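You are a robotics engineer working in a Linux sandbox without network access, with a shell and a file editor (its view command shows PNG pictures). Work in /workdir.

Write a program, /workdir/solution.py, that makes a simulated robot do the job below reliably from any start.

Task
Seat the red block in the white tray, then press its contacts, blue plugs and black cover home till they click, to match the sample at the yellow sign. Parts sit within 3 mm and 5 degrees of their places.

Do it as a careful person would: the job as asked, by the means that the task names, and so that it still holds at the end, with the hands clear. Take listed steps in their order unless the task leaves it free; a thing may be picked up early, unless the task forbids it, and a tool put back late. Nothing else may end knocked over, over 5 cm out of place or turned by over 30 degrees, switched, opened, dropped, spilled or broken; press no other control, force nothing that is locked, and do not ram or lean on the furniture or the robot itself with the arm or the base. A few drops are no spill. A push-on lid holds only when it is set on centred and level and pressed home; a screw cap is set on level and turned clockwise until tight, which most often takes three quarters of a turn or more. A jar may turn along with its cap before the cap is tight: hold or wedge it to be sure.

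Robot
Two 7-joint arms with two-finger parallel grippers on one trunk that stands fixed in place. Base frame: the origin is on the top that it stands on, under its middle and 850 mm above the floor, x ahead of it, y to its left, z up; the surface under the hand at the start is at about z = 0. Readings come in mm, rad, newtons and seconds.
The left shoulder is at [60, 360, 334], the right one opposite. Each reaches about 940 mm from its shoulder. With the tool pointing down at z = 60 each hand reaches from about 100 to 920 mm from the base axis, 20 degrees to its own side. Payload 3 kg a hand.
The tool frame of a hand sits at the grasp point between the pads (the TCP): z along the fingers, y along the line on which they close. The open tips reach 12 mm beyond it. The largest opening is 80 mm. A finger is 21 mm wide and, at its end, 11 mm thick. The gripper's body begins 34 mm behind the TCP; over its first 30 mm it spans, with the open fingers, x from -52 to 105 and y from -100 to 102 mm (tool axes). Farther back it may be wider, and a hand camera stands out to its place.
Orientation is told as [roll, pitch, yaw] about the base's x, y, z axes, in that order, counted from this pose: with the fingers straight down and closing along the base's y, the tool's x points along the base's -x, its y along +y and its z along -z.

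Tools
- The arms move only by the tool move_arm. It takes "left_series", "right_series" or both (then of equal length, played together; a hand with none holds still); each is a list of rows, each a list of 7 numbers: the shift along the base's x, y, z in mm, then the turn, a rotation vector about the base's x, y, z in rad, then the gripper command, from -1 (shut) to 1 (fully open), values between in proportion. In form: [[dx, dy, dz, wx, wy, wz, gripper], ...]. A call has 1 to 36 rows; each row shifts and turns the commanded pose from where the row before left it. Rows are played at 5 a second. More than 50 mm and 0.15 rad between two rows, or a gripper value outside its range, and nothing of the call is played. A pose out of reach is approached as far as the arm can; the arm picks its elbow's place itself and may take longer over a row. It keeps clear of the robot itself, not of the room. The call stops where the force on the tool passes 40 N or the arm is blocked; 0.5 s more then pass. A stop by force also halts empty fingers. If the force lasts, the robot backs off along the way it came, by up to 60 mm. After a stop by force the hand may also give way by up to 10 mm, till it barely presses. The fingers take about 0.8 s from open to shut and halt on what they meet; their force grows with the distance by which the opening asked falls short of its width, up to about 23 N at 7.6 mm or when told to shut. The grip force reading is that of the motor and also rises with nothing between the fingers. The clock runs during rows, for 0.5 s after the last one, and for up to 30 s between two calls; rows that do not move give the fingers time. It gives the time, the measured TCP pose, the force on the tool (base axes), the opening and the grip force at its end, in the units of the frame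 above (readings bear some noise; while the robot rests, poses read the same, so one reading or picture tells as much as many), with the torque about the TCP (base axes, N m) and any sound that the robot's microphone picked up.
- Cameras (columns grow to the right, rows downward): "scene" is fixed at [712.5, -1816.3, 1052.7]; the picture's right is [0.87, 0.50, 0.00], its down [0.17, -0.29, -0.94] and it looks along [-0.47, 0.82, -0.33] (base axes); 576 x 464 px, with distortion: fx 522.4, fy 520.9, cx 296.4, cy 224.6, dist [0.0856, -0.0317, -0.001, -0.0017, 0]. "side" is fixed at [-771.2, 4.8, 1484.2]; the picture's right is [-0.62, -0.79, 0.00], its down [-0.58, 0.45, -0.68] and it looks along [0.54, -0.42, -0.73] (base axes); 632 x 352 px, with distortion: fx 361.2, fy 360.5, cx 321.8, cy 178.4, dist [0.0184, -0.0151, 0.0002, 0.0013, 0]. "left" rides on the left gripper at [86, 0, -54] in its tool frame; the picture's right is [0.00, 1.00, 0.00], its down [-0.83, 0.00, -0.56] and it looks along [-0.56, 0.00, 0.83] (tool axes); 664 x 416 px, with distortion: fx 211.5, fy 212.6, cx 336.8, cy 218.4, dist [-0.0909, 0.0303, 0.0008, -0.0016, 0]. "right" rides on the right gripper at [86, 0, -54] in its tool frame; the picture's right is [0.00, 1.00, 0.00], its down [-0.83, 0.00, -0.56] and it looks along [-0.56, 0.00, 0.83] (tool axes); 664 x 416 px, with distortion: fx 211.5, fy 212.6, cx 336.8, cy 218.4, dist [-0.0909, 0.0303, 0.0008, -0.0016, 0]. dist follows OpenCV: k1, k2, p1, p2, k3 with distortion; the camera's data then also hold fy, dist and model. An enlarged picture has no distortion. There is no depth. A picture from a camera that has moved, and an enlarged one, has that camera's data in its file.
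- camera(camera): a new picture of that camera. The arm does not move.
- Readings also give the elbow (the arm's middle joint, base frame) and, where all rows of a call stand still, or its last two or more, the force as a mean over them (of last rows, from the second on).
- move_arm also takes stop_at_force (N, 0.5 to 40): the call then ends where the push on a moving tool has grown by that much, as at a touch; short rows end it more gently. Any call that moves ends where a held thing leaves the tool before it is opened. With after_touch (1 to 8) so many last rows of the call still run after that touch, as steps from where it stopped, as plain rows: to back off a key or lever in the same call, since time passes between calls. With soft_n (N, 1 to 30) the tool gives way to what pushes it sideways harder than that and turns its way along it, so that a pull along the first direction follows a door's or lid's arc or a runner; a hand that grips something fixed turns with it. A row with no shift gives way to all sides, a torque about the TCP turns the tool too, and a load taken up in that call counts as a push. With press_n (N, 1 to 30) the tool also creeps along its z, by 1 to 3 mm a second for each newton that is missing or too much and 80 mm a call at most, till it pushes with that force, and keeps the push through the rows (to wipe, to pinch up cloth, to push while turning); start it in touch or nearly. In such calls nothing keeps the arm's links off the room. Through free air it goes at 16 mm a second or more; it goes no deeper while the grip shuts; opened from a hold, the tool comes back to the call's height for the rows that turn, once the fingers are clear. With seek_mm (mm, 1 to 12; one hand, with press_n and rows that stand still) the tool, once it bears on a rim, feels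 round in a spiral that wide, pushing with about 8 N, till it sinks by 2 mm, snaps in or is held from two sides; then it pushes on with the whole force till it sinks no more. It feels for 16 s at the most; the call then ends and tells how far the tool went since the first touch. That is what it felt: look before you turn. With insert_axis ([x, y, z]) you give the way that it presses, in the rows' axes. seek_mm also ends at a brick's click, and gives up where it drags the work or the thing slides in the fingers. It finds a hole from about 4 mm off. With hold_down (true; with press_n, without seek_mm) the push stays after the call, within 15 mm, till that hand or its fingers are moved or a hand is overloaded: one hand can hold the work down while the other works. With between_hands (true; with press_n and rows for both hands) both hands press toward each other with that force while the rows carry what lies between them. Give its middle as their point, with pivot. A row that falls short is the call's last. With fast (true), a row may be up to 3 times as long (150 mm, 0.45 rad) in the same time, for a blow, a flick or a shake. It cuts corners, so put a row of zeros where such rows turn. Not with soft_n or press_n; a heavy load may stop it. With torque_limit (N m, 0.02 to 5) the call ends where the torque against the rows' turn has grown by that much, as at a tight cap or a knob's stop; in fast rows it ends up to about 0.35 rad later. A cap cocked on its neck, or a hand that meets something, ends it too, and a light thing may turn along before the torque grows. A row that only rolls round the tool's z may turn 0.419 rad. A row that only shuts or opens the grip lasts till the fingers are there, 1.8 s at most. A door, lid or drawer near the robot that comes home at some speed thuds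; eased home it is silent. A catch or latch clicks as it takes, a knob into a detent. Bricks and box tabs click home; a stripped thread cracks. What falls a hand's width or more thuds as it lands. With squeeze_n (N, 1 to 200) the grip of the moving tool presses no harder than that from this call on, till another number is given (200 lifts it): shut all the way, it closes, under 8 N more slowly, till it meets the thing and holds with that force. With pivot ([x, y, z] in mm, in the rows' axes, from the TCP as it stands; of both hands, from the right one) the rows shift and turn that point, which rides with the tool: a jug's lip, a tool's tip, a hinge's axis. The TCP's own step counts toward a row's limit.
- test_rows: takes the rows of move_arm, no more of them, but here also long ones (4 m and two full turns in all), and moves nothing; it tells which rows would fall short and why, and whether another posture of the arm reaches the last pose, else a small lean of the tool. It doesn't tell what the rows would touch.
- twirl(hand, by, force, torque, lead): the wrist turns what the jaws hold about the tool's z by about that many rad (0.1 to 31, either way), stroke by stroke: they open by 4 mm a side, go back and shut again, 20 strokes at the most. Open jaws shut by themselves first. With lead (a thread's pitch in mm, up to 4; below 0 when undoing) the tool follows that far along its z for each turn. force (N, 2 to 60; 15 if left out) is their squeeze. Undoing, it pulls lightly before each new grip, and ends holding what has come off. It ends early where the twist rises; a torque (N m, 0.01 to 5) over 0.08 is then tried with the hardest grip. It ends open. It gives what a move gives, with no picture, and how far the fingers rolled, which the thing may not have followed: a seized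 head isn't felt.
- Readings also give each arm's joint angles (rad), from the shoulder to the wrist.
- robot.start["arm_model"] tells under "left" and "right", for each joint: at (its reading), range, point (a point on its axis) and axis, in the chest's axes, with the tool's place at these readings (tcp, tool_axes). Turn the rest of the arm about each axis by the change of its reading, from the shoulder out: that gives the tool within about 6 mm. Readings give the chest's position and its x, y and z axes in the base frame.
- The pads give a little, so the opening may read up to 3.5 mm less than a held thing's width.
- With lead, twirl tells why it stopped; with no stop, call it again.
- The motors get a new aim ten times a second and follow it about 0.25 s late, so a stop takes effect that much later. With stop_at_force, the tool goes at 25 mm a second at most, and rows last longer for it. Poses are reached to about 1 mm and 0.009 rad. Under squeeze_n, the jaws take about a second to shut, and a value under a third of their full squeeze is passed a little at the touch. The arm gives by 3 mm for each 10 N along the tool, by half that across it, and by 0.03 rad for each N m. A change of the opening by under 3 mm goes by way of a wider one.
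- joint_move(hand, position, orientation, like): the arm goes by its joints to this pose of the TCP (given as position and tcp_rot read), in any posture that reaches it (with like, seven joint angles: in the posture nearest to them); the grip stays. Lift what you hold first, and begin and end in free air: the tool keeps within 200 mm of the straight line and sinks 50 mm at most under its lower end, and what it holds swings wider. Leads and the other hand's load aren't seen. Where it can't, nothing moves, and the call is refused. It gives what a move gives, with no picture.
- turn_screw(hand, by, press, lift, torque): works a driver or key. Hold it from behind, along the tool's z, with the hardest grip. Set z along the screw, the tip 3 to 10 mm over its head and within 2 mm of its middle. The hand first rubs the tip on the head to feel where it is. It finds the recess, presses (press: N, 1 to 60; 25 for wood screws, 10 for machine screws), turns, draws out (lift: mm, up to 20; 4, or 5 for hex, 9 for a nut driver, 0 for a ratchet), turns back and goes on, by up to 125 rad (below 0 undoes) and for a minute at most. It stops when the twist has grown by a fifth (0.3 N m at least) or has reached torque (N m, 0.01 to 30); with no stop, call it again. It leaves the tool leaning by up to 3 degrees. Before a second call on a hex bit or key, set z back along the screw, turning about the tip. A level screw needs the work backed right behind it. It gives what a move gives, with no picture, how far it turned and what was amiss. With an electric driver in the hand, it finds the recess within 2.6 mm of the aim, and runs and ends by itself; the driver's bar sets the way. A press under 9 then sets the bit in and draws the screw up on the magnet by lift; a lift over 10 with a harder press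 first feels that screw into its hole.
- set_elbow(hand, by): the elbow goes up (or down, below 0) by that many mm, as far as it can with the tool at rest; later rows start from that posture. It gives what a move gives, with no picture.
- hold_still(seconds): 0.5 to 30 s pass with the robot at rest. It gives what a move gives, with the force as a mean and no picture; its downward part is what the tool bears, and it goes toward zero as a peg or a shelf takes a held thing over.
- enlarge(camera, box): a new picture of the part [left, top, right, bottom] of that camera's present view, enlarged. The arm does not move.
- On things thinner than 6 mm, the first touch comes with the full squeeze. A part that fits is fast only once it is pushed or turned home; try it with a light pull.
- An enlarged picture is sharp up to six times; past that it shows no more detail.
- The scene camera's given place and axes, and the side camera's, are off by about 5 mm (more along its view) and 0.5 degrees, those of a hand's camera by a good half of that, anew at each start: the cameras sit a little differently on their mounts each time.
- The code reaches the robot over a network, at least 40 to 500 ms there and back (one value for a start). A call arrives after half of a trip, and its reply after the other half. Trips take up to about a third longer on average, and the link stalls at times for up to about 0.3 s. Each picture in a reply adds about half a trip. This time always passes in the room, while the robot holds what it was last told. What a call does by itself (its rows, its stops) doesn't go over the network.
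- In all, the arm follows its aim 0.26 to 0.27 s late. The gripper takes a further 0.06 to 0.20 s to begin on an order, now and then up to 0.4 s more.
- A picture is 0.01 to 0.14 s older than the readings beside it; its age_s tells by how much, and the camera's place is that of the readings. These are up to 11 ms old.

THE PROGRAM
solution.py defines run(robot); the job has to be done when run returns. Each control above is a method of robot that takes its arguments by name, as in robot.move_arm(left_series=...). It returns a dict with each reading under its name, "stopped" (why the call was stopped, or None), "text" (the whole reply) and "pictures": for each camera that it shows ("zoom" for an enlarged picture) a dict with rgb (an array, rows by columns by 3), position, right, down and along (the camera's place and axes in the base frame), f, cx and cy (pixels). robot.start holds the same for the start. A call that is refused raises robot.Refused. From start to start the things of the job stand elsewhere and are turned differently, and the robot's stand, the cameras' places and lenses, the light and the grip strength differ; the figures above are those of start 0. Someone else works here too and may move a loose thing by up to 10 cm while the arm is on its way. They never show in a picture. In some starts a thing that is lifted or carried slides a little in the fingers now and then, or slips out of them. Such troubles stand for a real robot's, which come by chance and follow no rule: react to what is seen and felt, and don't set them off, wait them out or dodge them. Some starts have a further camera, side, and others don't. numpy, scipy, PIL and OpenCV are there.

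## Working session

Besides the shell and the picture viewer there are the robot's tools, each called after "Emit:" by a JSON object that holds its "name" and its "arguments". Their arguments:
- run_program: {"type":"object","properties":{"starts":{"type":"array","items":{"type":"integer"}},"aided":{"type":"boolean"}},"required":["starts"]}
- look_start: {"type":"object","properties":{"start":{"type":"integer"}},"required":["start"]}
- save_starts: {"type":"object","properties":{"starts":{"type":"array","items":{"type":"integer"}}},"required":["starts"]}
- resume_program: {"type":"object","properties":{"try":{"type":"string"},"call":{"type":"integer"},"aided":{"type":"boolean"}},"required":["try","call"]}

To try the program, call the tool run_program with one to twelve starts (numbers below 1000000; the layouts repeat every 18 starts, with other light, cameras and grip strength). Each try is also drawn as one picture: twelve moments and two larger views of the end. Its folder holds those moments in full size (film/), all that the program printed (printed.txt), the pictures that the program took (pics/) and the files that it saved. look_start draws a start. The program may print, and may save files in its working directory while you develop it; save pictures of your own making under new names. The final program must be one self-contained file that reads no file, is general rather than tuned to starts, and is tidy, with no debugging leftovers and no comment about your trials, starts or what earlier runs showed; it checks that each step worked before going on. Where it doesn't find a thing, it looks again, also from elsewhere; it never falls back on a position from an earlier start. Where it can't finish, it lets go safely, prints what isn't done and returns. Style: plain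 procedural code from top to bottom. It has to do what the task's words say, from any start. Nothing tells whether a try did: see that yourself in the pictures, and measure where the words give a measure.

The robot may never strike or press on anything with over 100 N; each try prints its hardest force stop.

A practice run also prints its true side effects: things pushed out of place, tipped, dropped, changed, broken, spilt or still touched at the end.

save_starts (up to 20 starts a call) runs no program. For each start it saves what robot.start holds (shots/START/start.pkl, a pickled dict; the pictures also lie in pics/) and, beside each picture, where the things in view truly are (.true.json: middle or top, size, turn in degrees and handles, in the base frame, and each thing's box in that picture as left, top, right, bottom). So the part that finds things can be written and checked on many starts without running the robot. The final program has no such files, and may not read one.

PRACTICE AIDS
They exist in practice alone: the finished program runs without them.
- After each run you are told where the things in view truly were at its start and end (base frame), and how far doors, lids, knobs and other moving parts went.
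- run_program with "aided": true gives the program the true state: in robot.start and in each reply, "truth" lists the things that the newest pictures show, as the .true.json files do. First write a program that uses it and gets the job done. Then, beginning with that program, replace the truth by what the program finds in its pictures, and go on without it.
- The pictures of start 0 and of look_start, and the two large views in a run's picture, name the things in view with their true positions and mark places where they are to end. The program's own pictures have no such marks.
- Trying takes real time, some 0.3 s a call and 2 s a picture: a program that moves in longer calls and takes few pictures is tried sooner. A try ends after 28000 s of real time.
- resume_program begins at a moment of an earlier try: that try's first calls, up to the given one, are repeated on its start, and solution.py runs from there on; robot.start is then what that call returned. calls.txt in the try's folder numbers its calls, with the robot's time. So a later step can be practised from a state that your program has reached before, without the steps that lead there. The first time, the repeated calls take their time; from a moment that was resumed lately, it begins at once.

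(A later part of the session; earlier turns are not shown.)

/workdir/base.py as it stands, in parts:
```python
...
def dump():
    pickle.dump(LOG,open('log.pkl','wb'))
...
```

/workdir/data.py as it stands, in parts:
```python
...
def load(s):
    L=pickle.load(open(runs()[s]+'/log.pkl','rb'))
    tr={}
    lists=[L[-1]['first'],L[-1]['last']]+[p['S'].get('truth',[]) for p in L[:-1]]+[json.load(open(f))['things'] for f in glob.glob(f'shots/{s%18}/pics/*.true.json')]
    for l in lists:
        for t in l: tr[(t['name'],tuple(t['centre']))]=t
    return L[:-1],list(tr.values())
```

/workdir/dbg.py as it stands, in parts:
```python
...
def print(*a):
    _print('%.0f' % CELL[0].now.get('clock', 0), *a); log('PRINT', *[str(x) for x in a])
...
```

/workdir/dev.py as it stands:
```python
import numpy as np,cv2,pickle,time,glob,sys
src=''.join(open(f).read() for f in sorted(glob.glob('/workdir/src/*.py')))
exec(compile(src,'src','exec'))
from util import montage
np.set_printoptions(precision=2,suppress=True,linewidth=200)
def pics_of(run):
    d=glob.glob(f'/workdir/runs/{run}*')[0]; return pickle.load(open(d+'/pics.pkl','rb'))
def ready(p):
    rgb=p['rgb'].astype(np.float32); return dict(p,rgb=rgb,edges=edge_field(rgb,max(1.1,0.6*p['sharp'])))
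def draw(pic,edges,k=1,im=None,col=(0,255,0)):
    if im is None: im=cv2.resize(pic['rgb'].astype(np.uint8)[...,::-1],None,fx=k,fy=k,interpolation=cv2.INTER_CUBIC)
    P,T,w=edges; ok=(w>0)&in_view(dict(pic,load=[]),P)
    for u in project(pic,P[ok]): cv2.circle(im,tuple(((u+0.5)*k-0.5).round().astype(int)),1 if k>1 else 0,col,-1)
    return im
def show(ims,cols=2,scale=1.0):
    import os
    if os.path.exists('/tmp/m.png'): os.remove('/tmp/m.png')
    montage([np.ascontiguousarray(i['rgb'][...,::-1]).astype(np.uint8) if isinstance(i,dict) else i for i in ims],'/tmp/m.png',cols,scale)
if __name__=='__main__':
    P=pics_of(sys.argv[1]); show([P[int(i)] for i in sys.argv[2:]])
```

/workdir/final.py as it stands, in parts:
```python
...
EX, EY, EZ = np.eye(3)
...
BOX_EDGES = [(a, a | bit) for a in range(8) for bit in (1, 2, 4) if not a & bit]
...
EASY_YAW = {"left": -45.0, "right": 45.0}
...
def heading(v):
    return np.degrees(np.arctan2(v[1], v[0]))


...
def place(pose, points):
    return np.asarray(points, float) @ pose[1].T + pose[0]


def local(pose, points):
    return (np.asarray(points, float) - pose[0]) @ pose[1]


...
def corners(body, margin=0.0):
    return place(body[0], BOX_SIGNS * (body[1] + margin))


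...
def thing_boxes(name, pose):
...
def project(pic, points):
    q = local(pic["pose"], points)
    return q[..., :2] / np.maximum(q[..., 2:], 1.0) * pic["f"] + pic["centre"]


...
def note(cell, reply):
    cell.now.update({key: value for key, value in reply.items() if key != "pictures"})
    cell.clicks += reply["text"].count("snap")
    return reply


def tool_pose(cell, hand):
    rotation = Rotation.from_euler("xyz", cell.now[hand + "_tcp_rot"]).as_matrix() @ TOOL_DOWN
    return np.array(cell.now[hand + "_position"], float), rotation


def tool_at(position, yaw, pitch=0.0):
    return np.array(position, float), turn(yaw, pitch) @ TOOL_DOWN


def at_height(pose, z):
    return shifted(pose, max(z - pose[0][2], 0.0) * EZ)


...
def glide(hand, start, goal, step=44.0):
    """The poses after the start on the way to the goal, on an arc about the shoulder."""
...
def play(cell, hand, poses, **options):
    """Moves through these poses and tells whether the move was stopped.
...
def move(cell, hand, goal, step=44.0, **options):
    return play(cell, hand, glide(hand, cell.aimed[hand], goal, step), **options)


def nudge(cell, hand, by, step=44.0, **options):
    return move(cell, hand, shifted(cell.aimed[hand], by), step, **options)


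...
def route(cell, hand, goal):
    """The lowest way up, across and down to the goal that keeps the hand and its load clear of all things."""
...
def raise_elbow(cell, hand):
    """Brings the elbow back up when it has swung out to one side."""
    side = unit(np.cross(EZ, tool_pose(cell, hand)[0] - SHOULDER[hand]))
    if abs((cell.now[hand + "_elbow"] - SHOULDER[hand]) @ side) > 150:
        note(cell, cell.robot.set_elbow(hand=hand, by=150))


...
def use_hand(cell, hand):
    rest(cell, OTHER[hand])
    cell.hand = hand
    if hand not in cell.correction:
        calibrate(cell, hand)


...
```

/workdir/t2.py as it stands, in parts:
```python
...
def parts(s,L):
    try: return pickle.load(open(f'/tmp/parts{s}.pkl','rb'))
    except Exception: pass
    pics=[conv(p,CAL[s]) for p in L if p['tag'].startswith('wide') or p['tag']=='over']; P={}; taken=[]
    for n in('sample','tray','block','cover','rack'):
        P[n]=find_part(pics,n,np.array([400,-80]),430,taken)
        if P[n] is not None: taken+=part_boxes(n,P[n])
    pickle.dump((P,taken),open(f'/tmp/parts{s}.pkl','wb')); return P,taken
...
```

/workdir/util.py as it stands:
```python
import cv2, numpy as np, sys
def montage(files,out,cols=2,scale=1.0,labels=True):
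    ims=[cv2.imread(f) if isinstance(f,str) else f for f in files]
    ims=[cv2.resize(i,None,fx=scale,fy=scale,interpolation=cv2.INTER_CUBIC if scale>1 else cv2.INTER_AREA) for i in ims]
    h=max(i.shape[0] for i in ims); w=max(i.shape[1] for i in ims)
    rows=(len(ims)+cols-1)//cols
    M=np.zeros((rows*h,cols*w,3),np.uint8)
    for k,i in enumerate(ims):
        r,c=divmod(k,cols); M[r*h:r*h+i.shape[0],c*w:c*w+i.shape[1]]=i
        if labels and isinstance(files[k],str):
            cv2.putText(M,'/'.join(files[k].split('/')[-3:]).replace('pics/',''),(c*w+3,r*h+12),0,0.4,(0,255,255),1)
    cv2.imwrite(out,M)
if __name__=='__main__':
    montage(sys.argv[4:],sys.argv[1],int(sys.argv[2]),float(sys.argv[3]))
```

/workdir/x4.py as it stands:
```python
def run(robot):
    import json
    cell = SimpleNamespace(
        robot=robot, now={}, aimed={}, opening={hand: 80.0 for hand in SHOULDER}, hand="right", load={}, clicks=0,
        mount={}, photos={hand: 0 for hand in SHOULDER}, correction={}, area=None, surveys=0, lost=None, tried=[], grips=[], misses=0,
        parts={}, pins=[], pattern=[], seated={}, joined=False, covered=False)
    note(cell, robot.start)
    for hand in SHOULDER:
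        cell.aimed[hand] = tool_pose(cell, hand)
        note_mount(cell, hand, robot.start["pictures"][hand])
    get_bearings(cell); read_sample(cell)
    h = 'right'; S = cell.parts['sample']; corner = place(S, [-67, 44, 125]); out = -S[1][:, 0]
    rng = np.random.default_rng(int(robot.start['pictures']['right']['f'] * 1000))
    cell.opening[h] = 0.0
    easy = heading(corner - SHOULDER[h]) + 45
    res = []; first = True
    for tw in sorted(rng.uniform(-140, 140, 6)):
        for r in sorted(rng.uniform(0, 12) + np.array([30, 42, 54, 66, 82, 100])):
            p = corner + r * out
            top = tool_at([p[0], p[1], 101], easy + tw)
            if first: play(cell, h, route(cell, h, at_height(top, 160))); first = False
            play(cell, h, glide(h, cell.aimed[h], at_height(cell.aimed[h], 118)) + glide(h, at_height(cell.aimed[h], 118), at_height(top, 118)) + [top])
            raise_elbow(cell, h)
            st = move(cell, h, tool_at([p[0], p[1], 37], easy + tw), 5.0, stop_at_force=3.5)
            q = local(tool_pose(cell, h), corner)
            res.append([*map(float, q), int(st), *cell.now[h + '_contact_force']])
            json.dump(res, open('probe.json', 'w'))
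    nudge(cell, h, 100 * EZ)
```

Emit:
{"name": "run_program", "arguments": {"starts": [8,26,44,62,80,98,116,134], "aided": true}}

```text
start 8: the program ran to its end; ended at 181 s after 97 calls; force stops 3, the hardest at 40 N; side effects: none; picture: runs/017_start8/film.png
truly, at the start (base frame, mm): white tray middle [499.0, 71.0, 12.0], turned 135.0 degrees; red block middle [594.0, -57.0, 12.0], turned -81.0 degrees; silver contact middle [539.0, -159.0, 21.0], turned 14.0 degrees; gold contact middle [330.0, -106.0, 21.0], turned 122.0 degrees; silver contact middle [463.0, -120.0, 21.0], turned -15.0 degrees; blue plug middle [386.0, 120.0, 19.0], turned -151.0 degrees; blue plug middle [324.0, -16.0, 19.0], turned -74.0 degrees; silver contact middle [449.0, 22.0, 21.0], turned 10.0 degrees; silver contact middle [548.0, -118.0, 21.0], turned -48.0 degrees; gold contact middle [355.0, 100.0, 21.0], turned -110.0 degrees; black cover middle [350.0, 222.0, 10.0], turned 123.0 degrees; hopper lid middle [574.0, -434.0, 140.0], turned to -0.0 degrees (shut 0.0, open 112.0); backlight button middle [688.0, -420.0, 34.0], slid to -0.0 (shut 0.0, open 4.0); contact rack middle [392.0, 11.0, 10.0], turned 135.0 degrees
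truly, at the end (base frame, mm): white tray middle [499.0, 71.0, 12.0], turned 135.0 degrees; red block middle [594.0, -57.0, 12.0], turned -81.0 degrees; silver contact middle [539.0, -159.0, 21.0], turned 14.0 degrees; gold contact middle [330.0, -106.0, 21.0], turned 122.0 degrees; silver contact middle [463.0, -120.0, 21.0], turned -15.0 degrees; blue plug middle [386.0, 120.0, 19.0], turned -151.0 degrees; blue plug middle [324.0, -16.0, 19.0], turned -74.0 degrees; silver contact middle [449.0, 22.0, 21.0], turned 10.0 degrees; silver contact middle [548.0, -118.0, 21.0], turned -48.0 degrees; gold contact middle [355.0, 100.0, 21.0], turned -110.0 degrees; black cover middle [350.0, 222.0, 10.0], turned 123.0 degrees; contact rack middle [392.0, 11.0, 10.0], turned 135.0 degrees; flared pin middle [37.0, 232.0, 3.0], turned 155.0 degrees; flared pin middle [18.0, 230.0, 3.0], turned -155.0 degrees; pressed parts dish middle [18.0, 230.0, 4.0], turned 135.0 degrees; flared pin middle [-1.0, 228.0, 3.0], turned -105.0 degrees
truly, parts that move: hopper lid turns from 0 (shut) to 112 (open) degrees: -0 at the start, -0 to -0 on the way, -0 at the end; backlight button slides from 0 (shut) to 4 (open) mm: -0 at the start, -0 to -0 on the way, -0 at the end

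start 26: the program ran to its end; ended at 184 s after 97 calls; force stops 3, the hardest at 40 N; side effects: none; picture: runs/017_start26/film.png
truly, at the start (base frame, mm): white tray middle [499.0, 71.0, 12.0], turned 135.0 degrees; red block middle [594.0, -57.0, 12.0], turned -81.0 degrees; silver contact middle [539.0, -159.0, 21.0], turned 14.0 degrees; gold contact middle [330.0, -106.0, 21.0], turned 122.0 degrees; silver contact middle [463.0, -120.0, 21.0], turned -15.0 degrees; blue plug middle [386.0, 120.0, 19.0], turned -151.0 degrees; blue plug middle [324.0, -16.0, 19.0], turned -74.0 degrees; silver contact middle [449.0, 22.0, 21.0], turned 10.0 degrees; silver contact middle [548.0, -118.0, 21.0], turned -48.0 degrees; gold contact middle [355.0, 100.0, 21.0], turned -110.0 degrees; black cover middle [350.0, 222.0, 10.0], turned 123.0 degrees; hopper lid middle [574.0, -434.0, 140.0], turned to -0.0 degrees (shut 0.0, open 112.0); contact rack middle [392.0, 11.0, 10.0], turned 135.0 degrees; backlight button middle [688.0, -420.0, 34.0], slid to -0.0 (shut 0.0, open 4.0); straight pin middle [469.0, -546.0, 110.0], turned -177.0 degrees; straight pin middle [469.0, -549.0, 110.0], turned -180.0 degrees
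truly, at the end (base frame, mm): white tray middle [499.0, 71.0, 12.0], turned 135.0 degrees; red block middle [594.0, -57.0, 12.0], turned -81.0 degrees; silver contact middle [539.0, -159.0, 21.0], turned 14.0 degrees; gold contact middle [330.0, -106.0, 21.0], turned 122.0 degrees; silver contact middle [463.0, -120.0, 21.0], turned -15.0 degrees; blue plug middle [386.0, 120.0, 19.0], turned -151.0 degrees; blue plug middle [324.0, -16.0, 19.0], turned -74.0 degrees; silver contact middle [449.0, 22.0, 21.0], turned 10.0 degrees; silver contact middle [548.0, -118.0, 21.0], turned -48.0 degrees; gold contact middle [355.0, 100.0, 21.0], turned -110.0 degrees; black cover middle [350.0, 222.0, 10.0], turned 123.0 degrees; contact rack middle [392.0, 11.0, 10.0], turned 135.0 degrees; flared pin middle [37.0, 232.0, 3.0], turned 155.0 degrees; flared pin middle [18.0, 230.0, 3.0], turned -155.0 degrees; pressed parts dish middle [18.0, 230.0, 4.0], turned 135.0 degrees
truly, parts that move: hopper lid turns from 0 (shut) to 112 (open) degrees: -0 at the start, -0 to -0 on the way, -0 at the end; backlight button slides from 0 (shut) to 4 (open) mm: -0 at the start, -0 to -0 on the way, -0 at the end

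start 44: the program ran to its end; ended at 200 s after 97 calls; force stops 1, the hardest at 40 N; side effects: none; picture: runs/017_start44/film.png
truly, at the start (base frame, mm): white tray middle [499.0, 71.0, 12.0], turned 135.0 degrees; red block middle [594.0, -57.0, 12.0], turned -81.0 degrees; silver contact middle [539.0, -159.0, 21.0], turned 14.0 degrees; gold contact middle [330.0, -106.0, 21.0], turned 122.0 degrees; silver contact middle [463.0, -120.0, 21.0], turned -15.0 degrees; blue plug middle [386.0, 120.0, 19.0], turned -151.0 degrees; blue plug middle [324.0, -16.0, 19.0], turned -74.0 degrees; silver contact middle [449.0, 22.0, 21.0], turned 10.0 degrees; silver contact middle [548.0, -118.0, 21.0], turned -48.0 degrees; gold contact middle [355.0, 100.0, 21.0], turned -110.0 degrees; black cover middle [350.0, 222.0, 10.0], turned 123.0 degrees; hopper lid middle [574.0, -434.0, 140.0], turned to -0.0 degrees (shut 0.0, open 112.0); backlight button middle [688.0, -420.0, 34.0], slid to -0.0 (shut 0.0, open 4.0); straight pin middle [486.0, -536.0, 110.0], turned 21.0 degrees; straight pin middle [474.0, -532.0, 110.0], turned 63.0 degrees; straight pin middle [466.0, -536.0, 110.0], turned 72.0 degrees
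truly, at the end (base frame, mm): white tray middle [499.0, 71.0, 12.0], turned 135.0 degrees; red block middle [594.0, -57.0, 12.0], turned -81.0 degrees; silver contact middle [539.0, -159.0, 21.0], turned 14.0 degrees; gold contact middle [330.0, -106.0, 21.0], turned 122.0 degrees; silver contact middle [463.0, -120.0, 21.0], turned -15.0 degrees; blue plug middle [386.0, 120.0, 19.0], turned -151.0 degrees; blue plug middle [324.0, -16.0, 19.0], turned -74.0 degrees; silver contact middle [449.0, 22.0, 21.0], turned 10.0 degrees; silver contact middle [548.0, -118.0, 21.0], turned -48.0 degrees; gold contact middle [355.0, 100.0, 21.0], turned -110.0 degrees; black cover middle [350.0, 222.0, 10.0], turned 123.0 degrees; contact rack middle [392.0, 11.0, 10.0], turned 135.0 degrees; flared pin middle [37.0, 232.0, 3.0], turned 155.0 degrees; flared pin middle [18.0, 230.0, 3.0], turned -155.0 degrees; pressed parts dish middle [18.0, 230.0, 4.0], turned 135.0 degrees
truly, parts that move: hopper lid turns from 0 (shut) to 112 (open) degrees: -0 at the start, -0 to -0 on the way, -0 at the end; backlight button slides from 0 (shut) to 4 (open) mm: -0 at the start, -0 to -0 on the way, -0 at the end

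start 62: the program ran to its end; ended at 178 s after 98 calls; force stops 0; side effects: none; picture: runs/017_start62/film.png
truly, at the start (base frame, mm): white tray middle [499.0, 71.0, 12.0], turned 135.0 degrees; red block middle [594.0, -57.0, 12.0], turned -81.0 degrees; silver contact middle [539.0, -159.0, 21.0], turned 14.0 degrees; silver contact middle [463.0, -120.0, 21.0], turned -15.0 degrees; blue plug middle [324.0, -16.0, 19.0], turned -74.0 degrees; silver contact middle [449.0, 22.0, 21.0], turned 10.0 degrees; silver contact middle [548.0, -118.0, 21.0], turned -48.0 degrees; black cover middle [350.0, 222.0, 10.0], turned 123.0 degrees; hopper lid middle [574.0, -434.0, 140.0], turned to -0.0 degrees (shut 0.0, open 112.0); backlight button middle [688.0, -420.0, 34.0], slid to -0.0 (shut 0.0, open 4.0); straight pin middle [486.0, -536.0, 110.0], turned 21.0 degrees; bent pin middle [455.0, -521.0, 110.0], turned 45.0 degrees; straight pin middle [474.0, -532.0, 110.0], turned 63.0 degrees; straight pin middle [466.0, -536.0, 110.0], turned 72.0 degrees; straight pin middle [458.0, -536.0, 110.0], turned 73.0 degrees; straight pin middle [450.0, -532.0, 110.0], turned 100.0 degrees
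truly, at the end (base frame, mm): white tray middle [499.0, 71.0, 12.0], turned 135.0 degrees; red block middle [594.0, -57.0, 12.0], turned -81.0 degrees; silver contact middle [539.0, -159.0, 21.0], turned 14.0 degrees; gold contact middle [330.0, -106.0, 21.0], turned 122.0 degrees; silver contact middle [463.0, -120.0, 21.0], turned -15.0 degrees; blue plug middle [386.0, 120.0, 19.0], turned -151.0 degrees; blue plug middle [324.0, -16.0, 19.0], turned -74.0 degrees; silver contact middle [449.0, 22.0, 21.0], turned 10.0 degrees; silver contact middle [548.0, -118.0, 21.0], turned -48.0 degrees; gold contact middle [355.0, 100.0, 21.0], turned -110.0 degrees; black cover middle [350.0, 222.0, 10.0], turned 123.0 degrees; contact rack middle [392.0, 11.0, 10.0], turned 135.0 degrees; pressed parts dish middle [18.0, 230.0, 4.0], turned 135.0 degrees
truly, parts that move: hopper lid turns from 0 (shut) to 112 (open) degrees: -0 at the start, -0 to -0 on the way, -0 at the end; backlight button slides from 0 (shut) to 4 (open) mm: -0 at the start, -0 to -0 on the way, -0 at the end

start 80: the program ran to its end; ended at 183 s after 97 calls; force stops 1, the hardest at 40 N; side effects: none; picture: runs/017_start80/film.png
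truly, at the start (base frame, mm): white tray middle [499.0, 71.0, 12.0], turned 135.0 degrees; red block middle [594.0, -57.0, 12.0], turned -81.0 degrees; silver contact middle [539.0, -159.0, 21.0], turned 14.0 degrees; silver contact middle [463.0, -120.0, 21.0], turned -15.0 degrees; blue plug middle [386.0, 120.0, 19.0], turned -151.0 degrees; silver contact middle [449.0, 22.0, 21.0], turned 10.0 degrees; silver contact middle [548.0, -118.0, 21.0], turned -48.0 degrees; black cover middle [350.0, 222.0, 10.0], turned 123.0 degrees; hopper lid middle [574.0, -434.0, 140.0], turned to -0.0 degrees (shut 0.0, open 112.0); backlight button middle [688.0, -420.0, 34.0], slid to -0.0 (shut 0.0, open 4.0); bent pin middle [455.0, -521.0, 110.0], turned 45.0 degrees; straight pin middle [486.0, -536.0, 110.0], turned 21.0 degrees; straight pin middle [474.0, -532.0, 110.0], turned 63.0 degrees; straight pin middle [466.0, -536.0, 110.0], turned 72.0 degrees; straight pin middle [450.0, -532.0, 110.0], turned 100.0 degrees; straight pin middle [458.0, -536.0, 110.0], turned 73.0 degrees
truly, at the end (base frame, mm): white tray middle [499.0, 71.0, 12.0], turned 135.0 degrees; red block middle [594.0, -57.0, 12.0], turned -81.0 degrees; silver contact middle [539.0, -159.0, 21.0], turned 14.0 degrees; gold contact middle [330.0, -106.0, 21.0], turned 122.0 degrees; silver contact middle [463.0, -120.0, 21.0], turned -15.0 degrees; blue plug middle [386.0, 120.0, 19.0], turned -151.0 degrees; blue plug middle [324.0, -16.0, 19.0], turned -74.0 degrees; silver contact middle [449.0, 22.0, 21.0], turned 10.0 degrees; silver contact middle [548.0, -118.0, 21.0], turned -48.0 degrees; gold contact middle [355.0, 100.0, 21.0], turned -110.0 degrees; black cover middle [350.0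, 222.0, 10.0], turned 123.0 degrees; contact rack middle [392.0, 11.0, 10.0], turned 135.0 degrees; flared pin middle [37.0, 232.0, 3.0], turned 155.0 degrees; flared pin middle [18.0, 230.0, 3.0], turned -155.0 degrees; pressed parts dish middle [18.0, 230.0, 4.0], turned 135.0 degrees
truly, parts that move: hopper lid turns from 0 (shut) to 112 (open) degrees: -0 at the start, -0 to -0 on the way, -0 at the end; backlight button slides from 0 (shut) to 4 (open) mm: -0 at the start, -0 to -0 on the way, -0 at the end

start 98: the program ran to its end; ended at 206 s after 97 calls; force stops 1, the hardest at 40 N; side effects: none; picture: runs/017_start98/film.png
truly, at the start (base frame, mm): white tray middle [499.0, 71.0, 12.0], turned 135.0 degrees; red block middle [594.0, -57.0, 12.0], turned -81.0 degrees; silver contact middle [539.0, -159.0, 21.0], turned 14.0 degrees; gold contact middle [330.0, -106.0, 21.0], turned 122.0 degrees; silver contact middle [463.0, -120.0, 21.0], turned -15.0 degrees; blue plug middle [386.0, 120.0, 19.0], turned -151.0 degrees; silver contact middle [449.0, 22.0, 21.0], turned 10.0 degrees; silver contact middle [548.0, -118.0, 21.0], turned -48.0 degrees; gold contact middle [355.0, 100.0, 21.0], turned -110.0 degrees; black cover middle [350.0, 222.0, 10.0], turned 123.0 degrees; hopper lid middle [574.0, -434.0, 140.0], turned to -0.0 degrees (shut 0.0, open 112.0); backlight button middle [688.0, -420.0, 34.0], slid to -0.0 (shut 0.0, open 4.0); bent pin middle [455.0, -521.0, 110.0], turned 45.0 degrees; straight pin middle [450.0, -532.0, 110.0], turned 100.0 degrees; straight pin middle [458.0, -536.0, 110.0], turned 73.0 degrees; straight pin middle [469.0, -546.0, 110.0], turned -177.0 degrees
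truly, at the end (base frame, mm): white tray middle [499.0, 71.0, 12.0], turned 135.0 degrees; red block middle [594.0, -57.0, 12.0], turned -81.0 degrees; silver contact middle [539.0, -159.0, 21.0], turned 14.0 degrees; gold contact middle [330.0, -106.0, 21.0], turned 122.0 degrees; silver contact middle [463.0, -120.0, 21.0], turned -15.0 degrees; blue plug middle [386.0, 120.0, 19.0], turned -151.0 degrees; blue plug middle [324.0, -16.0, 19.0], turned -74.0 degrees; silver contact middle [449.0, 22.0, 21.0], turned 10.0 degrees; silver contact middle [548.0, -118.0, 21.0], turned -48.0 degrees; gold contact middle [355.0, 100.0, 21.0], turned -110.0 degrees; black cover middle [350.0, 222.0, 10.0], turned 123.0 degrees; contact rack middle [392.0, 11.0, 10.0], turned 135.0 degrees; flared pin middle [37.0, 232.0, 3.0], turned 155.0 degrees; flared pin middle [18.0, 230.0, 3.0], turned -155.0 degrees; pressed parts dish middle [18.0, 230.0, 4.0], turned 135.0 degrees
truly, parts that move: hopper lid turns from 0 (shut) to 112 (open) degrees: -0 at the start, -0 to -0 on the way, -0 at the end; backlight button slides from 0 (shut) to 4 (open) mm: -0 at the start, -0 to -0 on the way, -0 at the end

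start 116: the program ran to its end; ended at 171 s after 97 calls; force stops 2, the hardest at 40 N; side effects: none; picture: runs/017_start116/film.png
truly, at the start (base frame, mm): white tray middle [499.0, 71.0, 12.0], turned 135.0 degrees; red block middle [594.0, -57.0, 12.0], turned -81.0 degrees; silver contact middle [539.0, -159.0, 21.0], turned 14.0 degrees; gold contact middle [330.0, -106.0, 21.0], turned 122.0 degrees; silver contact middle [463.0, -120.0, 21.0], turned -15.0 degrees; blue plug middle [386.0, 120.0, 19.0], turned -151.0 degrees; blue plug middle [324.0, -16.0, 19.0], turned -74.0 degrees; silver contact middle [449.0, 22.0, 21.0], turned 10.0 degrees; silver contact middle [548.0, -118.0, 21.0], turned -48.0 degrees; gold contact middle [355.0, 100.0, 21.0], turned -110.0 degrees; black cover middle [350.0, 222.0, 10.0], turned 123.0 degrees; hopper lid middle [574.0, -434.0, 140.0], turned to -0.0 degrees (shut 0.0, open 112.0); contact rack middle [392.0, 11.0, 10.0], turned 135.0 degrees; backlight button middle [688.0, -420.0, 34.0], slid to -0.0 (shut 0.0, open 4.0); straight pin middle [469.0, -546.0, 110.0], turned -177.0 degrees; straight pin middle [469.0, -549.0, 110.0], turned -180.0 degrees
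truly, at the end (base frame, mm): white tray middle [499.0, 71.0, 12.0], turned 135.0 degrees; red block middle [594.0, -57.0, 12.0], turned -81.0 degrees; silver contact middle [539.0, -159.0, 21.0], turned 14.0 degrees; gold contact middle [330.0, -106.0, 21.0], turned 122.0 degrees; silver contact middle [463.0, -120.0, 21.0], turned -15.0 degrees; blue plug middle [386.0, 120.0, 19.0], turned -151.0 degrees; blue plug middle [324.0, -16.0, 19.0], turned -74.0 degrees; silver contact middle [449.0, 22.0, 21.0], turned 10.0 degrees; silver contact middle [548.0, -118.0, 21.0], turned -48.0 degrees; gold contact middle [355.0, 100.0, 21.0], turned -110.0 degrees; black cover middle [350.0, 222.0, 10.0], turned 123.0 degrees; contact rack middle [392.0, 11.0, 10.0], turned 135.0 degrees; flared pin middle [37.0, 232.0, 3.0], turned 155.0 degrees; flared pin middle [18.0, 230.0, 3.0], turned -155.0 degrees; pressed parts dish middle [18.0, 230.0, 4.0], turned 135.0 degrees; flared pin middle [-1.0, 228.0, 3.0], turned -105.0 degrees
truly, parts that move: hopper lid turns from 0 (shut) to 112 (open) degrees: -0 at the start, -0 to -0 on the way, -0 at the end; backlight button slides from 0 (shut) to 4 (open) mm: -0 at the start, -0 to -0 on the way, -0 at the end

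start 134: the program ran to its end; ended at 175 s after 97 calls; force stops 1, the hardest at 40 N; side effects: none; picture: runs/017_start134/film.png
truly, at the start (base frame, mm): white tray middle [499.0, 71.0, 12.0], turned 135.0 degrees; red block middle [594.0, -57.0, 12.0], turned -81.0 degrees; silver contact middle [539.0, -159.0, 21.0], turned 14.0 degrees; silver contact middle [463.0, -120.0, 21.0], turned -15.0 degrees; blue plug middle [386.0, 120.0, 19.0], turned -151.0 degrees; silver contact middle [449.0, 22.0, 21.0], turned 10.0 degrees; silver contact middle [548.0, -118.0, 21.0], turned -48.0 degrees; gold contact middle [355.0, 100.0, 21.0], turned -110.0 degrees; black cover middle [350.0, 222.0, 10.0], turned 123.0 degrees; hopper lid middle [574.0, -434.0, 140.0], turned to -0.0 degrees (shut 0.0, open 112.0); backlight button middle [688.0, -420.0, 34.0], slid to -0.0 (shut 0.0, open 4.0); bent pin middle [455.0, -521.0, 110.0], turned 45.0 degrees; straight pin middle [486.0, -536.0, 110.0], turned 21.0 degrees; straight pin middle [474.0, -532.0, 110.0], turned 63.0 degrees; straight pin middle [466.0, -536.0, 110.0], turned 72.0 degrees; straight pin middle [450.0, -532.0, 110.0], turned 100.0 degrees
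truly, at the end (base frame, mm): white tray middle [499.0, 71.0, 12.0], turned 135.0 degrees; red block middle [594.0, -57.0, 12.0], turned -81.0 degrees; silver contact middle [539.0, -159.0, 21.0], turned 14.0 degrees; gold contact middle [330.0, -106.0, 21.0], turned 122.0 degrees; silver contact middle [463.0, -120.0, 21.0], turned -15.0 degrees; blue plug middle [386.0, 120.0, 19.0], turned -151.0 degrees; blue plug middle [324.0, -16.0, 19.0], turned -74.0 degrees; silver contact middle [449.0, 22.0, 21.0], turned 10.0 degrees; silver contact middle [548.0, -118.0, 21.0], turned -48.0 degrees; gold contact middle [355.0, 100.0, 21.0], turned -110.0 degrees; black cover middle [350.0, 222.0, 10.0], turned 123.0 degrees; contact rack middle [392.0, 11.0, 10.0], turned 135.0 degrees; flared pin middle [37.0, 232.0, 3.0], turned 155.0 degrees; flared pin middle [18.0, 230.0, 3.0], turned -155.0 degrees; pressed parts dish middle [18.0, 230.0, 4.0], turned 135.0 degrees; flared pin middle [-1.0, 228.0, 3.0], turned -105.0 degrees
truly, parts that move: hopper lid turns from 0 (shut) to 112 (open) degrees: -0 at the start, -0 to -0 on the way, -0 at the end; backlight button slides from 0 (shut) to 4 (open) mm: -0 at the start, -0 to -0 on the way, -0 at the end
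```

```bash
cd /workdir && cat > t19.py <<'E'
from dev import *
import json
R=np.array(sum([json.load(open(f)) for f in glob.glob('runs/017_*/probe.json')],[]))
k=4.2; im=np.full((1000,1000,3),255,np.uint8)
px=lambda x,y:(int(500+x*k),int(500-y*k))
for v in range(-100,101,20):
    cv2.line(im,px(v,-120),px(v,120),(225,225,225)); cv2.line(im,px(-120,v),px(120,v),(225,225,225)); cv2.putText(im,str(v),px(v,-116),0,0.4,(0,0,0)); cv2.putText(im,str(v),px(-118,v),0,0.4,(0,0,0))
for x,y,z,s,*f in R:
    cv2.circle(im,px(x,y),2,(0,0,255) if s else (0,150,0),-1)
    if s: cv2.putText(im,'%d'%-z,px(x+0.7,y),0,0.45,(0,0,200))
cv2.imwrite('/tmp/m.png',im)
E
python3 t19.py
```

```text
(no output)
```

View /tmp/m.png

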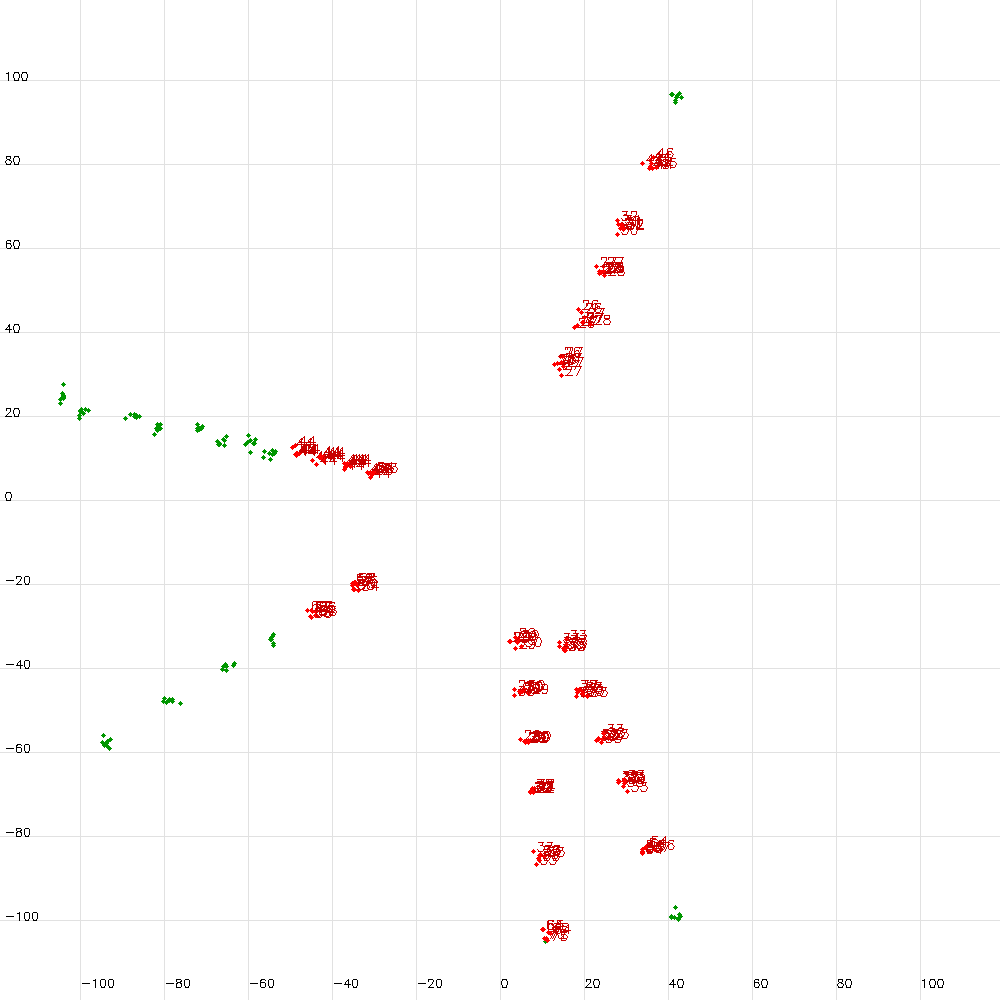

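```bash
cd /workdir && cat > t20.py <<'E'
from dev import *
import json
R=np.array([json.load(open(f)) for f in sorted(glob.glob('runs/017_*/probe.json'))])
for m,s in zip(np.median(R,0),R.std(0)):
    if m[3]>0: print(m.round(1),s[2].round(1))
ims=[]
for run,ids in (('016_start9',(9,10,48)),('016_start8',(9,10)),('016_start0',(46,))):
    P=pics_of(run)
    for i in ids:
        p=P[i]; im=np.ascontiguousarray(p['rgb'][...,::-1]); S=P[-1]['state']['parts']['sample']
        b=thing_boxes('sample',S)[-1]; uv=project(p,corners(b)).round().astype(int)
        for a,c in BOX_EDGES: cv2.line(im,uv[a].tolist(),uv[c].tolist(),(0,255,0),1)
        ims.append(im)
show(ims,2)
E
python3 t20.py; python3 - <<'E'
import json,glob
for f in glob.glob('/workdir/shots/8/pics/*.true.json'):
    d=json.load(open(f)); print(list(d.keys()),{t['name'] for t in d['things']})
E
```

```text
[ 14.5  32.4 -27.3   1.    0.    0.2   0.6] 0.5
[ 19.5  42.3 -27.4   1.    0.    0.1   0.6] 0.5
[ 24.3  54.3 -27.9   1.    0.2   0.2   0.3] 0.5
[ 28.9  64.9 -31.9   1.    0.3  -0.2   0.4] 0.6
[ 35.9  79.7 -44.7   1.    0.6  -0.2   0.8] 1.2
[-36.7   8.2 -44.7   1.    0.4  -0.2   1. ] 0.2
[-48.5  11.1 -44.5   1.    0.   -0.5   0.4] 0.2
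[-30.6   6.5 -39.1   1.    0.2  -0.5   0.9] 5.5
[-42.5   9.8 -44.6   1.    0.4  -0.4   1.2] 0.2
[-34.6 -20.5 -57.    1.    0.6   0.5   0.7] 1.3
[-44.7 -27.  -66.3   1.    0.6   0.2   0.2] 1.3
[  3.8 -33.7 -30.    1.    0.5  -0.4   0.4] 0.3
[  5.  -45.6 -30.    1.    0.5  -0.2   0.8] 0.1
[  6.5 -57.5 -30.2   1.   -0.1  -0.6   0.4] 0.2
[  7.9 -69.2 -32.7   1.    0.1  -0.2   0.2] 0.3
[  9.4 -84.8 -33.7   1.    0.2  -0.6   0.4] 0.2
[  11.  -103.8  -67.9    1.     0.6   -0.5    0.6] 7.5
[ 15.5 -35.  -33.5   1.    0.4   0.2   0.4] 0.2
[ 19.2 -46.  -33.5   1.    0.4  -0.6   0.5] 0.3
[ 24.2 -56.9 -33.6   1.    0.2  -0.4   0.8] 0.2
[ 29.5 -67.2 -33.5   1.   -0.2  -0.4   0.3] 0.2
[ 34.3 -83.5 -54.9   1.    0.4  -0.6   0.6] 1.0
['time_s', 'things'] {'blue plug', 'backlight button', 'red block', 'silver contact', 'gold contact', 'hopper lid', 'black cover', 'contact rack', 'white tray'}
['time_s', 'things'] {'blue plug', 'backlight button', 'red block', 'silver contact', 'gold contact', 'hopper lid', 'black cover', 'contact rack', 'white tray'}
['time_s', 'things'] {'blue plug', 'backlight button', 'red block', 'silver contact', 'gold contact', 'hopper lid', 'black cover', 'contact rack', 'white tray'}
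['time_s', 'things'] {'blue plug', 'backlight button', 'red block', 'silver contact', 'gold contact', 'hopper lid', 'black cover', 'contact rack', 'white tray'}
```

View /tmp/m.png

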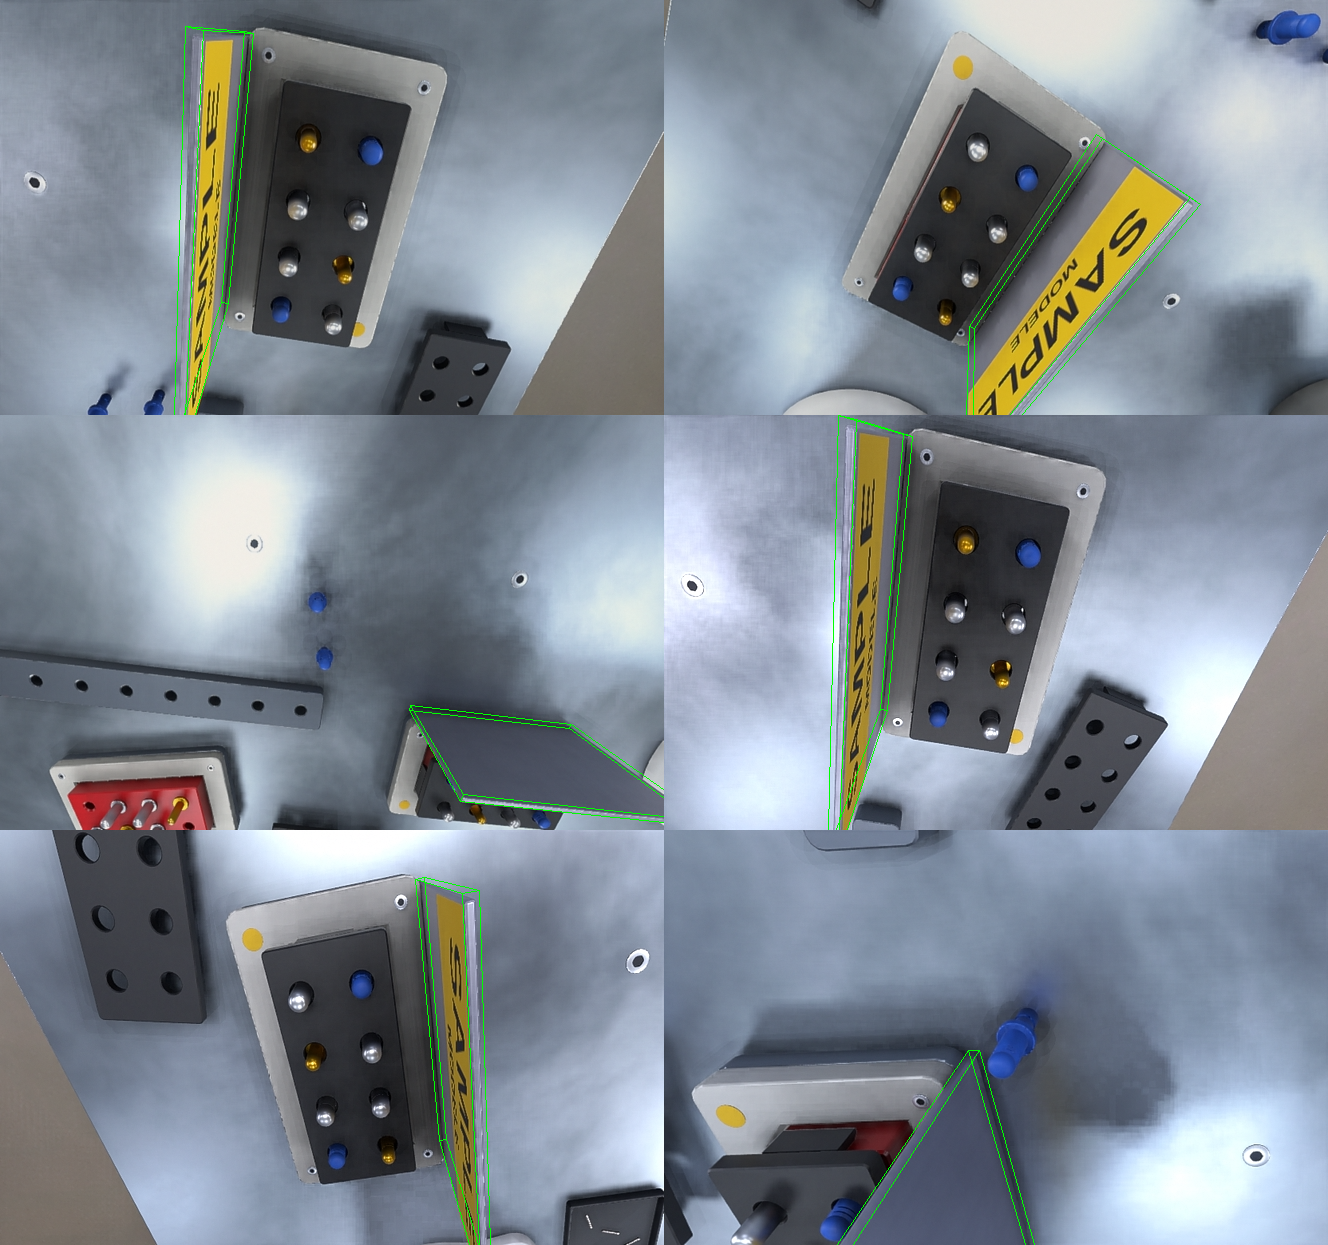

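```bash
cd /workdir && python3 - <<'E'
s=open('x4.py').read()
a=s.index("    h = 'right'; S =")
s=s[:a]+'''    S = cell.parts['sample']; corner = place(S, [-67, 44, 125]); out = -S[1][:, 0]
    res = []
    for h, phis in (('right', range(90, 271, 12)), ('left', range(-84, 85, 12))):
        use_hand(cell, h)
        cell.opening[h] = 0.0
        first = True
        for phi in phis:
            yaw = phi + heading(-out) - 180
            for r in ([-20] if first else []) + list(range(24 + 6 * (phi // 12 % 2), 125, 12)):
                p = corner + r * out
                top = tool_at([p[0], p[1], 108 if r > 0 else 150], yaw)
                if first: play(cell, h, route(cell, h, at_height(top, 160)))
                play(cell, h, glide(h, cell.aimed[h], at_height(cell.aimed[h], 112)) + glide(h, at_height(cell.aimed[h], 112), at_height(top, 112)) + [top])
                first = False
                raise_elbow(cell, h)
                st = move(cell, h, tool_at([p[0], p[1], 37], yaw), 5.0, stop_at_force=3.5)
                q = local(tool_pose(cell, h), corner)
                res.append([*map(float, q), int(st), *cell.now[h + '_contact_force'], *cell.now[h + '_ft_torque']])
                json.dump(res, open('probe.json', 'w'))
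                if r < 0: nudge(cell, h, 10 * EZ); nudge(cell, h, 50 * out)
                if not st: break
        nudge(cell, h, 120 * EZ)
        play(cell, h, glide(h, cell.aimed[h], tool_at([400, -300 if h == 'right' else 300, 400], EASY_YAW[h])))
        note(cell, robot.set_elbow(hand=h, by=150))
'''
open('x4.py','w').write(s)
E
cat final.py x4.py > solution.py
```

```text
(no output)
```

Emit:
{"name": "run_program", "arguments": {"starts": [8], "aided": true}}

```text
start 8: the program ran to its end; ended at 798 s after 431 calls; force stops 52, the hardest at 40 N; side effects: none; picture: runs/018_start8/film.png
truly, at the start (base frame, mm): white tray middle [499.0, 71.0, 12.0], turned 135.0 degrees; red block middle [594.0, -57.0, 12.0], turned -81.0 degrees; silver contact middle [539.0, -159.0, 21.0], turned 14.0 degrees; gold contact middle [330.0, -106.0, 21.0], turned 122.0 degrees; silver contact middle [463.0, -120.0, 21.0], turned -15.0 degrees; blue plug middle [386.0, 120.0, 19.0], turned -151.0 degrees; blue plug middle [324.0, -16.0, 19.0], turned -74.0 degrees; silver contact middle [449.0, 22.0, 21.0], turned 10.0 degrees; silver contact middle [548.0, -118.0, 21.0], turned -48.0 degrees; gold contact middle [355.0, 100.0, 21.0], turned -110.0 degrees; black cover middle [350.0, 222.0, 10.0], turned 123.0 degrees; hopper lid middle [574.0, -434.0, 140.0], turned to -0.0 degrees (shut 0.0, open 112.0); backlight button middle [688.0, -420.0, 34.0], slid to -0.0 (shut 0.0, open 4.0); contact rack middle [392.0, 11.0, 10.0], turned 135.0 degrees
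truly, at the end (base frame, mm): white tray middle [499.0, 71.0, 12.0], turned 135.0 degrees; red block middle [594.0, -57.0, 12.0], turned -81.0 degrees; silver contact middle [539.0, -159.0, 21.0], turned 14.0 degrees; gold contact middle [330.0, -106.0, 21.0], turned 122.0 degrees; silver contact middle [463.0, -120.0, 21.0], turned -15.0 degrees; blue plug middle [386.0, 120.0, 19.0], turned -151.0 degrees; blue plug middle [324.0, -16.0, 19.0], turned -74.0 degrees; silver contact middle [449.0, 22.0, 21.0], turned 10.0 degrees; silver contact middle [548.0, -118.0, 21.0], turned -48.0 degrees; gold contact middle [355.0, 100.0, 21.0], turned -110.0 degrees; black cover middle [350.0, 222.0, 10.0], turned 123.0 degrees; hopper lid middle [574.0, -434.0, 140.0], turned to -0.0 degrees (shut 0.0, open 112.0)
truly, parts that move: hopper lid turns from 0 (shut) to 112 (open) degrees: -0 at the start, -0 to -0 on the way, -0 at the end; backlight button slides from 0 (shut) to 4 (open) mm: -0 at the start, -0 to -0 on the way, -0 at the end
```

```bash
cd /workdir && sed -i 's/017_/018_/' t19.py && python3 t19.py
```

```text
(no output)
```

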